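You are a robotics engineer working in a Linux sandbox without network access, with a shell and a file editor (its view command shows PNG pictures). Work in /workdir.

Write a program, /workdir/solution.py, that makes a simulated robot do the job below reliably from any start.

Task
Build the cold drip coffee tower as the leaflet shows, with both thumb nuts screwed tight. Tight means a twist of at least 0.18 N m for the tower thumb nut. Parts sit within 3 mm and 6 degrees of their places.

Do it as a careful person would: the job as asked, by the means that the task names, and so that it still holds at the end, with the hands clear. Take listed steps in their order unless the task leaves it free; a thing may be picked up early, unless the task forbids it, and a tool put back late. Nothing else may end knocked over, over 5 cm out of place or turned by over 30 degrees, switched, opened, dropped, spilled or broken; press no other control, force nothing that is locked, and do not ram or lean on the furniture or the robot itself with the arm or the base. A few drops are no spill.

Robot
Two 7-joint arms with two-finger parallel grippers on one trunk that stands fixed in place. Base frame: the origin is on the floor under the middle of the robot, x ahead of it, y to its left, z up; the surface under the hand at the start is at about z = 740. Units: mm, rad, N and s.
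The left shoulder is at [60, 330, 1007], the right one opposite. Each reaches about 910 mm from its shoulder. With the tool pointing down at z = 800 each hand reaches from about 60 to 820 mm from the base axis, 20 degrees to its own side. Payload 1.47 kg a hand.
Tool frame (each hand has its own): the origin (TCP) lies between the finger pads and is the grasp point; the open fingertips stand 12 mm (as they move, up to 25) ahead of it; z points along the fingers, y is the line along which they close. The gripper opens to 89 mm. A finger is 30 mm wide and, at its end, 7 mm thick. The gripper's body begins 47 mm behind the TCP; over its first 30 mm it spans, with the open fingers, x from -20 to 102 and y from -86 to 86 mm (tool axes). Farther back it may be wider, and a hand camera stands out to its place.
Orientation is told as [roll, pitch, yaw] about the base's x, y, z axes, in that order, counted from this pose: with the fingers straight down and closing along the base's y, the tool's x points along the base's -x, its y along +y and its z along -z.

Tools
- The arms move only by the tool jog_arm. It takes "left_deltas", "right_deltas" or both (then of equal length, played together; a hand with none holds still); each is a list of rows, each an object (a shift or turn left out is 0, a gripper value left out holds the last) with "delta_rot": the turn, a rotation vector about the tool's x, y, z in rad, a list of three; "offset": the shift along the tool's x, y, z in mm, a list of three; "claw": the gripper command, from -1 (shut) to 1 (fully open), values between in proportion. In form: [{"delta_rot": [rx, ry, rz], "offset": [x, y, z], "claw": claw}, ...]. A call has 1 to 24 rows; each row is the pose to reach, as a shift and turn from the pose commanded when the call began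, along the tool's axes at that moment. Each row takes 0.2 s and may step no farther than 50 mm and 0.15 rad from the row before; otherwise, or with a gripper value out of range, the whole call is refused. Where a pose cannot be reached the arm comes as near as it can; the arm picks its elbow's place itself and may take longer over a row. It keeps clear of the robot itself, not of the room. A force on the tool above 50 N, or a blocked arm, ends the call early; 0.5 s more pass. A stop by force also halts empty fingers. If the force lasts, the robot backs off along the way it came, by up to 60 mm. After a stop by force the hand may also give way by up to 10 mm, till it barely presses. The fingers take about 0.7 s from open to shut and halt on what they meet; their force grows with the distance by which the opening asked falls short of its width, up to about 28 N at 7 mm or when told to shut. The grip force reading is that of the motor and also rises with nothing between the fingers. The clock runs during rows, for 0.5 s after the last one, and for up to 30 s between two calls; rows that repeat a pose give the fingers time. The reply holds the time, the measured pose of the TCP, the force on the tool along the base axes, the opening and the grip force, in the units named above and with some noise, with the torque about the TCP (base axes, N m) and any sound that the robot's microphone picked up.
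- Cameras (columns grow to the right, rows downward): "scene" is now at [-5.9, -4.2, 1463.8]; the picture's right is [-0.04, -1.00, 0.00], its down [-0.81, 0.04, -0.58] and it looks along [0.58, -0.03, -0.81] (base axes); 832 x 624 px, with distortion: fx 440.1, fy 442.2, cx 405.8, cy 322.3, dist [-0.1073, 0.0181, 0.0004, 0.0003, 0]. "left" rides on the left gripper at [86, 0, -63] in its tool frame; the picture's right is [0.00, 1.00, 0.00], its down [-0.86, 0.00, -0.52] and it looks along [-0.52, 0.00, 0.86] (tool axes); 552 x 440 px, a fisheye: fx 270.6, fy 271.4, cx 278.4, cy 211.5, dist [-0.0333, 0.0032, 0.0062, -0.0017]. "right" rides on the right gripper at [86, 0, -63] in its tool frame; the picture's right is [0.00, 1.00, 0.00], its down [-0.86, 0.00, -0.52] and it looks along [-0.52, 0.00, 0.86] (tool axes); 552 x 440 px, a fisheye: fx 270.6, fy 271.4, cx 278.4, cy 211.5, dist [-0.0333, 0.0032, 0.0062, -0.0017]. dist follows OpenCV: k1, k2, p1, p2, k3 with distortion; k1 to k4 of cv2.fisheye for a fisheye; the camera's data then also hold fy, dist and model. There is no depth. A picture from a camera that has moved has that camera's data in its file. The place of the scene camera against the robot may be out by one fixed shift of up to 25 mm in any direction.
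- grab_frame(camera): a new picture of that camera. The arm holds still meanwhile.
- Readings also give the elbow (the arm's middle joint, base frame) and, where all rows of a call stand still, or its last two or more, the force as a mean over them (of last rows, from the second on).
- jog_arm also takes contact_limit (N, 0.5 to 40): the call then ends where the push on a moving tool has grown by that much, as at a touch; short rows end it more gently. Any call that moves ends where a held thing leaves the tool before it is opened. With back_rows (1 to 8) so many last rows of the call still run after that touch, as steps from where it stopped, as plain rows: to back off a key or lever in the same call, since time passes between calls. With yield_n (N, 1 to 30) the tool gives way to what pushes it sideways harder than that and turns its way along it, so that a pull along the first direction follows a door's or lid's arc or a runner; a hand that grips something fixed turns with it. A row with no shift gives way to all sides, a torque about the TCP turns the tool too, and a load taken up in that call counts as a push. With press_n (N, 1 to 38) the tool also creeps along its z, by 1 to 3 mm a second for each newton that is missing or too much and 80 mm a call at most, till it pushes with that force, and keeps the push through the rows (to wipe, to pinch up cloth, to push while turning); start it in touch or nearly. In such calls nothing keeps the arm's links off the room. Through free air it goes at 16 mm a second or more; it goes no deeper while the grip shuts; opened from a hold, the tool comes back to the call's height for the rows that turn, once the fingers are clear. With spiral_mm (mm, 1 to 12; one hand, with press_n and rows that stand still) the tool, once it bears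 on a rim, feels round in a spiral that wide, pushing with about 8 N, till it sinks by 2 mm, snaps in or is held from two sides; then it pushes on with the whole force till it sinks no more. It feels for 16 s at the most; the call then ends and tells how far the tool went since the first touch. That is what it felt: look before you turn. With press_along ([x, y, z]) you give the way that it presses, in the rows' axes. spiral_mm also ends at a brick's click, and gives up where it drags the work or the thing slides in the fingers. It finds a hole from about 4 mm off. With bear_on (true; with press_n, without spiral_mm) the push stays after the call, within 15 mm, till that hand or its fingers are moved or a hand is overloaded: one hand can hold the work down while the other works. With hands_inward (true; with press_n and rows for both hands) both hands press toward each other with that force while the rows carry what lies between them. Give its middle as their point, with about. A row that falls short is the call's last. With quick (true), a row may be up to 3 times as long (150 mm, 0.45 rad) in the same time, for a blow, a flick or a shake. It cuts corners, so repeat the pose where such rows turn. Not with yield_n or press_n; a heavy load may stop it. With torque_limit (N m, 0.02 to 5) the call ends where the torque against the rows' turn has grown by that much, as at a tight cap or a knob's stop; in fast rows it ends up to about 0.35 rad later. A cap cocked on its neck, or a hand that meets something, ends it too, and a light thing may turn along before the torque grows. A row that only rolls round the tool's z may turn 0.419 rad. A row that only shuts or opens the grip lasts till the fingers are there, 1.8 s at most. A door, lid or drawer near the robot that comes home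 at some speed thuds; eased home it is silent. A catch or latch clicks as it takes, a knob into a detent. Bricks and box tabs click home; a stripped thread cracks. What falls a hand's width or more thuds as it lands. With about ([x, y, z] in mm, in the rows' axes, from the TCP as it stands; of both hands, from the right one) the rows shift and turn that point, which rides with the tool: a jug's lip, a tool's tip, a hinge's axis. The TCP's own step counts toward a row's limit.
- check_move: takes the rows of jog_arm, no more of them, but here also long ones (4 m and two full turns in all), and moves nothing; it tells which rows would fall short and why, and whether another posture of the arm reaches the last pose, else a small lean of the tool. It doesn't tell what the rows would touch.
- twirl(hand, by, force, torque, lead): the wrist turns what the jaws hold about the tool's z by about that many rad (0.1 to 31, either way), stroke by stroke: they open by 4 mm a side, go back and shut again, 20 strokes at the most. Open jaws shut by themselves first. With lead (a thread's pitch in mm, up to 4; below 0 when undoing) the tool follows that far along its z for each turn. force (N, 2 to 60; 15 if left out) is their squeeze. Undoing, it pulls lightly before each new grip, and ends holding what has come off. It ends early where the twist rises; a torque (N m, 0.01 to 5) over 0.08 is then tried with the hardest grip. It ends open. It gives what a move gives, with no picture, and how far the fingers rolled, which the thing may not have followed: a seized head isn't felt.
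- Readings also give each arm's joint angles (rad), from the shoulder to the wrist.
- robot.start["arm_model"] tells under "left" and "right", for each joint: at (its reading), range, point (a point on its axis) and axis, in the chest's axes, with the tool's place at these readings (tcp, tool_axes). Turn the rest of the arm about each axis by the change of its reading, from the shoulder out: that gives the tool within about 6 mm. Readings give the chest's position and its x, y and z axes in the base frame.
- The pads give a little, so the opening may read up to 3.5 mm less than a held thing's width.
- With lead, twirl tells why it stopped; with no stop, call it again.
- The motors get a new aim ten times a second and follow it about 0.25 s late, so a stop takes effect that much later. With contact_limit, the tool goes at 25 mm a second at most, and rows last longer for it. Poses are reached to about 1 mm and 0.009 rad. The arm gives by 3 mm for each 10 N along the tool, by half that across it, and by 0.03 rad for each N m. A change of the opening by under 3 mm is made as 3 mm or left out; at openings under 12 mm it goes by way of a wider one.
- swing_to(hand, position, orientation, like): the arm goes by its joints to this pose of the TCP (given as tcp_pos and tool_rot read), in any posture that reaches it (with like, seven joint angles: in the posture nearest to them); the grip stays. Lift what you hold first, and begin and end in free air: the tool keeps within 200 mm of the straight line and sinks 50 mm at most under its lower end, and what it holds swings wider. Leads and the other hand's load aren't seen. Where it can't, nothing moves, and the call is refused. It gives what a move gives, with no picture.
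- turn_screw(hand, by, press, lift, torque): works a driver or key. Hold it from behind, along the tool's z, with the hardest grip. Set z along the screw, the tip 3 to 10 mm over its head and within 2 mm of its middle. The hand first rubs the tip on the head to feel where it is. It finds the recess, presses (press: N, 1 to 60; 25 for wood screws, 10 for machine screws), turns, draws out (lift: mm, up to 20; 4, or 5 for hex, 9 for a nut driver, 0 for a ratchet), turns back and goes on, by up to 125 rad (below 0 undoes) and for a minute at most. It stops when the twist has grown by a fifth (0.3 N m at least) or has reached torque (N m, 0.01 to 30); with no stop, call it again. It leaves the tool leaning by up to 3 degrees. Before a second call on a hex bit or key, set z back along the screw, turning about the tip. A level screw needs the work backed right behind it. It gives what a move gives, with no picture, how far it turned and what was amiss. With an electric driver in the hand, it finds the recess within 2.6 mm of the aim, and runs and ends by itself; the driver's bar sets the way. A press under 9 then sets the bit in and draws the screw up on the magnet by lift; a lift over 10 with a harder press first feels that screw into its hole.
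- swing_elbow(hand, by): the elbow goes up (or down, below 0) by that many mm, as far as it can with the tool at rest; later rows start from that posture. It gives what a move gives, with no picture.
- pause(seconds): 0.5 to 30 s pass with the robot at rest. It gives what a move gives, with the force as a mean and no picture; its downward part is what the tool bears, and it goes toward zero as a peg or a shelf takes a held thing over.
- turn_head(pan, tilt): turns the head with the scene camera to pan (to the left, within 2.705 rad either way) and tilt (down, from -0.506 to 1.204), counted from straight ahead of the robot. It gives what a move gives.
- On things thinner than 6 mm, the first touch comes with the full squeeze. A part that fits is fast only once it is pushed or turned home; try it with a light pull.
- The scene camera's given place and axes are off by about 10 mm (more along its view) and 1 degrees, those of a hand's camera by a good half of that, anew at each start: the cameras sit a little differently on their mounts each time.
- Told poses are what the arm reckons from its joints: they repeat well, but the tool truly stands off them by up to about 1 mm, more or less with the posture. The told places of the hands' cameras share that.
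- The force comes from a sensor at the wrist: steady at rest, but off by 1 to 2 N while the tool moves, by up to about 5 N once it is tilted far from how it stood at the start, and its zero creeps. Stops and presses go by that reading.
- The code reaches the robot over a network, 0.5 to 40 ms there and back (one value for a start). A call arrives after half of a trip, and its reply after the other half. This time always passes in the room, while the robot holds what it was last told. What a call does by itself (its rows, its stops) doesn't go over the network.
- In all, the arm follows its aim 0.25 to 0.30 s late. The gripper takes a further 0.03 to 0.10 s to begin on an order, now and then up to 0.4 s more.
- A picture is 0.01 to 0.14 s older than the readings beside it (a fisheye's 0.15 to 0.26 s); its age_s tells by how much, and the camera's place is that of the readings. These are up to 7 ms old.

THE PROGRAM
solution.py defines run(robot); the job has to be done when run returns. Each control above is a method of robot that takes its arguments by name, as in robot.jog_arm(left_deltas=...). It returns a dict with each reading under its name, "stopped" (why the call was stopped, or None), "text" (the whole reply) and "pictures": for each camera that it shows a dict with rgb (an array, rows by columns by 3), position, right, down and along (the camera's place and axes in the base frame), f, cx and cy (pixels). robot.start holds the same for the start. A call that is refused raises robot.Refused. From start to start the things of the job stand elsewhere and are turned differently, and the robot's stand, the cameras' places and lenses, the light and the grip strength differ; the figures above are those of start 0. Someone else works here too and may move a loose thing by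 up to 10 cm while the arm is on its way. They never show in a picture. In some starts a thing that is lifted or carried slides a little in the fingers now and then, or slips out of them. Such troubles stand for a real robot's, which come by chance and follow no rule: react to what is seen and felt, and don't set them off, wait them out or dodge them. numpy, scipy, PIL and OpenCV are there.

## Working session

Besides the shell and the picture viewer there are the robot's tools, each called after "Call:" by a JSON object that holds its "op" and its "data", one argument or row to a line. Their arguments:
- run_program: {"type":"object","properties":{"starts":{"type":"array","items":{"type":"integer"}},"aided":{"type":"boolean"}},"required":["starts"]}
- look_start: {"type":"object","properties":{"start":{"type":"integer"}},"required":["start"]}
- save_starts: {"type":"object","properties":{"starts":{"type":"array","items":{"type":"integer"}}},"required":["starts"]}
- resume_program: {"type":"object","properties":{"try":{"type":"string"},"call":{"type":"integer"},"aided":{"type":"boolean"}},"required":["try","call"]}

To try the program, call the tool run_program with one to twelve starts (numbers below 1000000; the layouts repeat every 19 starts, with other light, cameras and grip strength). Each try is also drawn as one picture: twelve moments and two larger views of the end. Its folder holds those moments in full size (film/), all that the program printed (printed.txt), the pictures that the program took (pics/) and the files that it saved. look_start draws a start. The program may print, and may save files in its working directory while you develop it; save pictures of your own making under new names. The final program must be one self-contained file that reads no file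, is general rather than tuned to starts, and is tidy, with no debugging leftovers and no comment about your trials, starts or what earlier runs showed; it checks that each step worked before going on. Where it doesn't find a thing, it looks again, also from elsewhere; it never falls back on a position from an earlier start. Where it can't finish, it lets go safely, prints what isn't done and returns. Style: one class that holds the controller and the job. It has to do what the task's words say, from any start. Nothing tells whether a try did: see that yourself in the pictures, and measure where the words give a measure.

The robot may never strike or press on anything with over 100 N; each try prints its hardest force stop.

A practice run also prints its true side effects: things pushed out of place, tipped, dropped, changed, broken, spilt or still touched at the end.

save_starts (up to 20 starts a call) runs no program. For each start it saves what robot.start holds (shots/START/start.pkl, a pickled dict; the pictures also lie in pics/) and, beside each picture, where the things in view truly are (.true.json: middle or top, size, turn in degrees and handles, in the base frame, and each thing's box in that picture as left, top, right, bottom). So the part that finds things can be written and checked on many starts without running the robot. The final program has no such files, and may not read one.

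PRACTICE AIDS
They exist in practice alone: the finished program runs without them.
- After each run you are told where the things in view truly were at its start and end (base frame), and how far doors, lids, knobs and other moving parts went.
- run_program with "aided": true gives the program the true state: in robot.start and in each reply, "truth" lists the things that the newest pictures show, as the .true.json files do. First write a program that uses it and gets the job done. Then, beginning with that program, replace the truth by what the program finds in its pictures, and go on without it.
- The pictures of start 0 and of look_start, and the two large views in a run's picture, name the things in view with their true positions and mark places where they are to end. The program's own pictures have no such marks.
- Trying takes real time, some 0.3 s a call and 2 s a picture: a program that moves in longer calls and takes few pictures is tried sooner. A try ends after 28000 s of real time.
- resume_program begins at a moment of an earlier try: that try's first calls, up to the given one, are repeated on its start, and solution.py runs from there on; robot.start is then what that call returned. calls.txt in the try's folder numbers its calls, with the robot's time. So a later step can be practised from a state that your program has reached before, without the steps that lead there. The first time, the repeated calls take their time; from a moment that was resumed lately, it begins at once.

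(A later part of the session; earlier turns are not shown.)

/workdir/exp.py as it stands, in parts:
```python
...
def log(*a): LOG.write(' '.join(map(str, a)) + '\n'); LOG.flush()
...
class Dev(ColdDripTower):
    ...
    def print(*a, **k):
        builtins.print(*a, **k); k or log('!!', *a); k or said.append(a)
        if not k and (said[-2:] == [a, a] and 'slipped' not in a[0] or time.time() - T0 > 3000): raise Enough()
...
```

```bash
cd /workdir; cat > dr.py <<'E'
import sys,glob,re,numpy as np
for d in sorted(glob.glob(f'runs/{sys.argv[1]}_*'+(('start'+sys.argv[2]) if len(sys.argv)>2 else ''))):
    L=open(d+'/log.txt').read().split('\n'); print('#####',d[9:],L[-2][:40]); prev=set(); forced=False; pk=''; jog=''
    for i,l in enumerate(L):
        if l.startswith('pick'): w=l.split(); pk=f"{w[1][0]} {re.search(r'\S+\[.*?\]t\S+',l[10:])[0]} tilt{re.search(r'tilt (\S+)',l)[1]}"; pk=re.sub(r'\.\d|(?<=\[) +| (?= )','',pk)
        if ' jog_arm ' in l: jog=l
        if 'FORCED' in l: forced=True
        elif l.startswith('!!'):
            print(' ',('F ' if forced else '  ')+l[12:60],'|',pk,'| at',re.search(r'#\d+',jog)[0],re.sub(r'\.\d','',re.search(r'\[.*?\]',jog)[0]),re.search(r' w\S+',jog)[0]); forced=False
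        if l.startswith('found'):
            items=re.findall(r'(\w+)\[(.*?)\]t([\d.]+)s([\d.]+)',l); cur={(k,tuple(np.round(np.array(p.split(),float)))):(t,s) for k,p,t,s in items}
            new=[f"{k}{[int(x) for x in p]}t{t}s{s}" for (k,p),(t,s) in cur.items() if float(s)>0 and not any(k==k2 and np.linalg.norm(np.subtract(p,p2))<5 for k2,p2 in prev)]
            tr=[re.sub(r'\.0','',x) for x in re.findall(r'\w+\[.*?\]t\d+',L[i-1]) if int(x.split('t')[-1])>2]
            if prev: print('      new',*new,l[l.index('missing'):-6].replace("missing []",""),'TRUE',*tr)
            prev=set(cur)
E
python dr.py 021 2>&1 | cut -c1-210
```

```text
##### start1 real 2226 cpu 271 rss 484 began 33626
    the beaker is no longer where it was | r beaker[741 -90 740. ]t0 tilt12 | at #43 [738, -100, 865]  w71.9
      new beaker[827, -133, 740]t0.0s0.50  TRUE
  F the cup slipped out of the fingers | r cup[457 -496 740. ]t0 tilt0 | at #234 [610, -150, 1009]  w0.0
      new cup[469, -502, 740]t0.0s0.52  TRUE
  F the plate slipped out of the fingers | r plate[673 -507 740. ]t0 tilt0 | at #394 [673, -508, 835]  w60.0
      new  TRUE
    the nut slipped out of the fingers | l nut[463 262. 740. ]t0 tilt0 | at #490 [462, 262, 824]  w0.0
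      new  TRUE
  F the nut slipped out of the fingers | l nut[462 260 740. ]t0 tilt0 | at #541 [460, 100, 833]  w33.9
      new nut[459, 65, 740]t0.0s0.73  TRUE nut[458, 66, 747]t180
    nothing bears the nut in its seat | r nut[458 65 740. ]t0 tilt0 | at #597 [610, -84, 960]  w25.2
      new nut[461, -40, 740]t0.0s0.73  TRUE nut[460, -40, 747]t180
    nothing bears the nut in its seat | r nut[460 -40 740. ]t0 tilt0 | at #663 [610, -84, 960]  w25.5
##### start10 real 3446 cpu 1258 rss 437 began 33627
      new base[578, -37, 740]t0.0s0.71  TRUE
  F the post slipped out of the fingers | l post[485 172 750. ]t0 tilt35 | at #136 [643, -33, 1042]  w27.2
      new post[603, 39, 750]t90.0s0.68  TRUE post[640, 51, 750]t90
    no post can be taken to its seat | l post[718 235. 740. ]t0 tilt-12 | at #385 [300, 400, 1102]  w30.4
      new  TRUE post[640, 51, 750]t90
    no post can be taken to its seat | l post[718 235. 740. ]t0 tilt-12 | at #421 [299, -400, 1098]  w57.6
##### start12 real 1935 cpu 218 rss 427 began 33658
  F the plate slipped out of the fingers | l plate[544 257 740. ]t0 tilt0 | at #142 [623, 38, 990]  w0.0
      new  TRUE
    the fingers met something on the way to the plat | l plate[542 254 740. ]t0 tilt0 | at #187 [541, 238, 768]  w70.3
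      new plate[522, 190, 740]t0.0s0.65  TRUE
  F the flask slipped out of the fingers | r flask[720. -310 740. ]t0 tilt12 | at #462 [619, 45, 1031]  w0.0
      new flask[684, -272, 767]t90.0s0.45  TRUE flask[696, -301, 767]t90
     is built and both nuts are tight. | r lid[539 -284 762. ]t0 tilt12 | at #539 [301, -400, 1098]  w25.5
##### start13 real 1307 cpu 265 rss 825 began 33641
  F the beaker slipped out of the fingers | l beaker[405 420 740. ]t0 tilt0 | at #49 [531, 25, 1043]  w0.0
      new missing ['beaker'] TRUE beaker[-8003, -13997, -59973]t5 flask[500, -211, 770]t35
    no beaker was found | l beaker[405 420 740. ]t0 tilt0 | at #155 [300, -400, 1099]  w88.8
      new missing ['beaker'] TRUE beaker[-8003, -13997, -59973]t5 flask[500, -211, 770]t35
    no beaker was found | l beaker[405 420 740. ]t0 tilt0 | at #259 [299, -400, 1099]  w88.8
##### start14 real 2779 cpu 549 rss 444 began 33640
  F the plate slipped out of the fingers | l plate[433 461 740. ]t0 tilt0 | at #142 [449, 58, 990]  w0.0
      new  TRUE nozzle[499, -83, 759]t90 flask[496, -204, 766]t90
  F the spreader slipped out of the fingers | r spreader[383 -393 740. ]t0 tilt0 | at #263 [382, -393, 841]  w55.5
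      new spreader[415, -421, 740]t0.0s0.72  TRUE nozzle[499, -83, 759]t90 flask[496, -204, 766]t90
  F the lid slipped out of the fingers | l lid[409 -221 762. ]t0 tilt0 | at #493 [453, 73, 1059]  w0.0
      new lid[412, -194, 784]t145.9s0.45  TRUE lid[411, -201, 777]t144
    no lid can be taken to its seat | l lid[409 -221 762. ]t0 tilt0 | at #531 [299, -400, 1100]  w63.8
      new  TRUE lid[411, -201, 777]t144
    no lid can be taken to its seat | l lid[409 -221 762. ]t0 tilt0 | at #567 [300, -400, 1099]  w63.8
##### start16 real 1518 cpu 570 rss 434 began 33661
      new base[559, 63, 740]t0.0s0.54  TRUE
  F the beaker slipped out of the fingers | l beaker[729 175 740. ]t0 tilt0 | at #96 [559, 62, 940]  w0.0
      new beaker[634, 129, 767]t90.0s0.46  TRUE beaker[660, 128, 766]t90
    no beaker can be taken to its seat | l beaker[729 175 740. ]t0 tilt0 | at #134 [299, -400, 1097]  w88.9
      new  TRUE beaker[660, 128, 766]t90
    no beaker can be taken to its seat | l beaker[729 175 740. ]t0 tilt0 | at #170 [300, -400, 1099]  w88.9
##### start17 real 3421 cpu 1303 rss 432 began 33661
    the cup is no longer where it was | l cup[325 -15 740. ]t0 tilt0 | at #164 [325, -15, 855]  w66.3
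      new  TRUE
  F the post slipped out of the fingers | l post[541 155. 740. ]t0 tilt0 | at #273 [425, -58, 1046]  w28.1
      new post[277, 54, 751]t94.2s0.47  TRUE post[311, 43, 750]t90
  F the post slipped out of the fingers | l post[687 311 740. ]t0 tilt0 | at #320 [686, 310, 890]  w0.0
      new  TRUE post[311, 43, 750]t90
    no post can be taken to its seat | l post[687 311 740. ]t0 tilt0 | at #383 [299, 400, 1099]  w30.4
      new  TRUE post[311, 43, 750]t90
    no post can be taken to its seat | l post[687 311 740. ]t0 tilt0 | at #419 [299, -400, 1099]  w58.4
##### start18 real 1946 cpu 177 rss 575 began 33643
  F the beaker slipped out of the fingers | l beaker[608 232 740. ]t0 tilt0 | at #49 [635, -17, 841]  w0.0
      new beaker[520, 274, 740]t0.0s0.44  TRUE beaker[520, 275, 767]t180
  F the beaker slipped out of the fingers | l beaker[520 274 740. ]t0 tilt0 | at #97 [636, -17, 841]  w0.0
      new beaker[511, 274, 740]t0.0s0.42  TRUE beaker[511, 275, 767]t180
  F the funnel slipped out of the fingers | l funnel[527 -26 740. ]t0 tilt0 | at #167 [635, -18, 940]  w0.0
      new funnel[513, -24, 740]t0.0s0.67  TRUE beaker[636, -18, 783]t180
    the funnel does not go into its seat | l funnel[513 -24. 740. ]t0 tilt0 | at #295 [638, -21, 864]  w54.0
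      new funnel[579, 220, 740]t0.0s0.67  TRUE beaker[637, -19, 783]t180
    the funnel slipped out of the fingers | l funnel[579 219 740. ]t0 tilt0 | at #351 [580, 221, 835]  w2.8
      new  TRUE beaker[637, -19, 783]t180
    the funnel does not go into its seat | l funnel[576 217 740. ]t0 tilt0 | at #479 [640, -20, 863]  w53.6
      new  TRUE beaker[637, -19, 783]t180
    the funnel does not go into its seat | l funnel[579 219 740. ]t0 tilt0 | at #616 [640, -21, 864]  w53.2
##### start4 real 2720 cpu 431 rss 408 began 33627
    the basket is no longer where it was | l beaker[354 40 740. ]t0 tilt0 | at #43 [355, 40, 868]  w71.9
      new  TRUE post[586, 284, 750]t90
    the flask is no longer where it was | l basket[392 -81 740. ]t0 tilt0 | at #244 [389, -81, 861]  w65.5
      new  TRUE post[586, 284, 750]t90
  F the post slipped out of the fingers | l post[551. 283 749]t86 tilt35 | at #357 [539, 143, 986]  w28.1
      new post[450, 127, 750]t90.0s0.59  TRUE post[483, 139, 750]t90
  F the nozzle slipped out of the fingers | r nozzle[413 -443. 740. ]t0 tilt0 | at #500 [510, 5, 1008]  w0.0
      new nozzle[380, -364, 759]t90.7s0.44  TRUE nozzle[370, -353, 759]t90 post[510, 70, 884]t180
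    the left arm fell short of a pose | l nozzle[380. -364 759]t90 tilt35 | at #567 [413, -104, 932]  w37.7
      new flask[360, -100, 740]t0.0s0.48 nozzle[359, 0, 740]t0.0s0.44  TRUE post[510, 70, 884]t180
     is built and both nuts are tight. | r lid[496 -328. 762. ]t0 tilt0 | at #672 [300, -401, 1099]  w25.5
##### start6 real 3134 cpu 695 rss 406 began 33659
  F the post slipped out of the fingers | r post[487 72 740. ]t0 tilt35 | at #143 [640, -100, 1040]  w0.0
      new  TRUE
  F the nut slipped out of the fingers | l nut[558 204 740. ]t0 tilt0 | at #426 [500, 79, 789]  w0.0
      new flask[502, -280, 740]t0.0s0.47 nut[511, 117, 753]t87.1s0.62  TRUE nut[512, 109, 752]t90
    the nut slipped out of the fingers | l nut[511. 116 752]t87 tilt-55 | at #474 [512, 87, 842]  w21.4
      new nut[509, 119, 740]t0.0s0.71  TRUE nut[510, 118, 747]t180
    nothing bears the nut in its seat | r nut[509. 118 740. ]t0 tilt0 | at #530 [646, -115, 960]  w26.1
      new nut[499, 42, 740]t0.0s0.71  TRUE nut[499, 40, 747]t180
  F the nut slipped out of the fingers | r nut[498 41 740. ]t0 tilt0 | at #587 [646, -116, 993]  w0.0
      new nut[471, -564, 740]t2.2s0.57  TRUE nut[565, 55, 752]t90
    the nut is no longer where it was | r nozzle[471 -552. 740. ]t0 tilt0 | at #629 [470, -552, 854]  w56.1
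      new  TRUE nut[565, 55, 752]t90
    the nut is no longer where it was | r nut[470 -563 740]t2 tilt0 | at #690 [471, -563, 838]  w43.6
##### start7 real 578 cpu 93 rss 417 began 33643
  F the beaker slipped out of the fingers | l beaker[305 354 740. ]t0 tilt0 | at #49 [457, 25, 1043]  w0.0
      new beaker[203, 526, 804]t115.8s0.45  TRUE beaker[-8086, -13954, -59977]t32
    the beaker is no longer where it was | l beaker[203. 525 804]t115 tilt45 | at #92 [253, 530, 869]  w72.0
      new  TRUE beaker[-8086, -13954, -59977]t32
    the beaker is no longer where it was | l beaker[203 525 804]t116 tilt45 | at #136 [255, 529, 867]  w72.0
##### start8 real 2675 cpu 502 rss 555 began 33625
    no beaker can be taken to its seat |  | at #39 [300, -400, 1099]  w88.8
      new beaker[430, 435, 740]t0.0s0.41  TRUE flask[557, -209, 770]t73
  F the cup slipped out of the fingers | l cup[498 74 740. ]t0 tilt0 | at #212 [642, 101, 913]  w0.0
      new  TRUE beaker[643, 100, 785]t4 funnel[643, 98, 814]t4 flask[557, -209, 770]t73
  F the cup slipped out of the fingers | l cup[498 74 740. ]t0 tilt0 | at #260 [644, 101, 913]  w56.1
      new  TRUE beaker[643, 100, 785]t4 funnel[643, 98, 814]t4 flask[557, -209, 770]t73
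  F the nut slipped out of the fingers | l nut[733 300 740. ]t0 tilt0 | at #432 [734, 300, 838]  w0.0
      new flask[522, -199, 746]t33.4s0.46  TRUE flask[537, -202, 770]t34
     is built and both nuts are tight. | l lid[456 -274 762. ]t0 tilt12 | at #573 [299, 400, 1100]  w25.6
```

```bash
cd /workdir; ls; wc -l src/*.py exp.py
```

```text
__pycache__
build.sh
cam0.py
dev.py
dr.py
dump.py
e1.py
e2.py
e3.py
e4.py
e5.py
ed.py
exp.py
geom_chamfer.txt
good_018.py
kin.py
lib0.py
mon.sh
mont.py
ov.py
ov2.py
pics
runs
shots
solution.py
src
st.py
start0
t1.py
t10.py
t11.py
t12.py
t13.py
t14.py
t15.py
t16.py
t17.py
t18.py
t2.py
t20.py
t21.py
t22.py
t23.py
t24.py
t25.py
t26.py
t3.py
t4.py
t5.py
t6.py
t7.py
t8.py
t9.py
vis0.py
   126 src/00_head.py
   145 src/10_geom.py
   172 src/20_camera.py
    63 src/30_fit.py
   287 src/35_find.py
   222 src/40_arm.py
   206 src/50_plan.py
   156 src/55_track.py
   298 src/60_job.py
     5 src/99_tail.py
   108 exp.py
  1788 total
[ctx5] done: carried occluder, least_turn settle, loosen(), stray_guesses/fillings (t23.py test), uint8 colours
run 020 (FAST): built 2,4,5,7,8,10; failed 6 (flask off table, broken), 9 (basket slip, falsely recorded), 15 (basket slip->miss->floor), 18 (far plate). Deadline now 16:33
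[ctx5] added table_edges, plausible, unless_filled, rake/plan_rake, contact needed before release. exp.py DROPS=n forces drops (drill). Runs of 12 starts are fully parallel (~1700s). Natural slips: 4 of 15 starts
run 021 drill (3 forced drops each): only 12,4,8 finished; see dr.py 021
```

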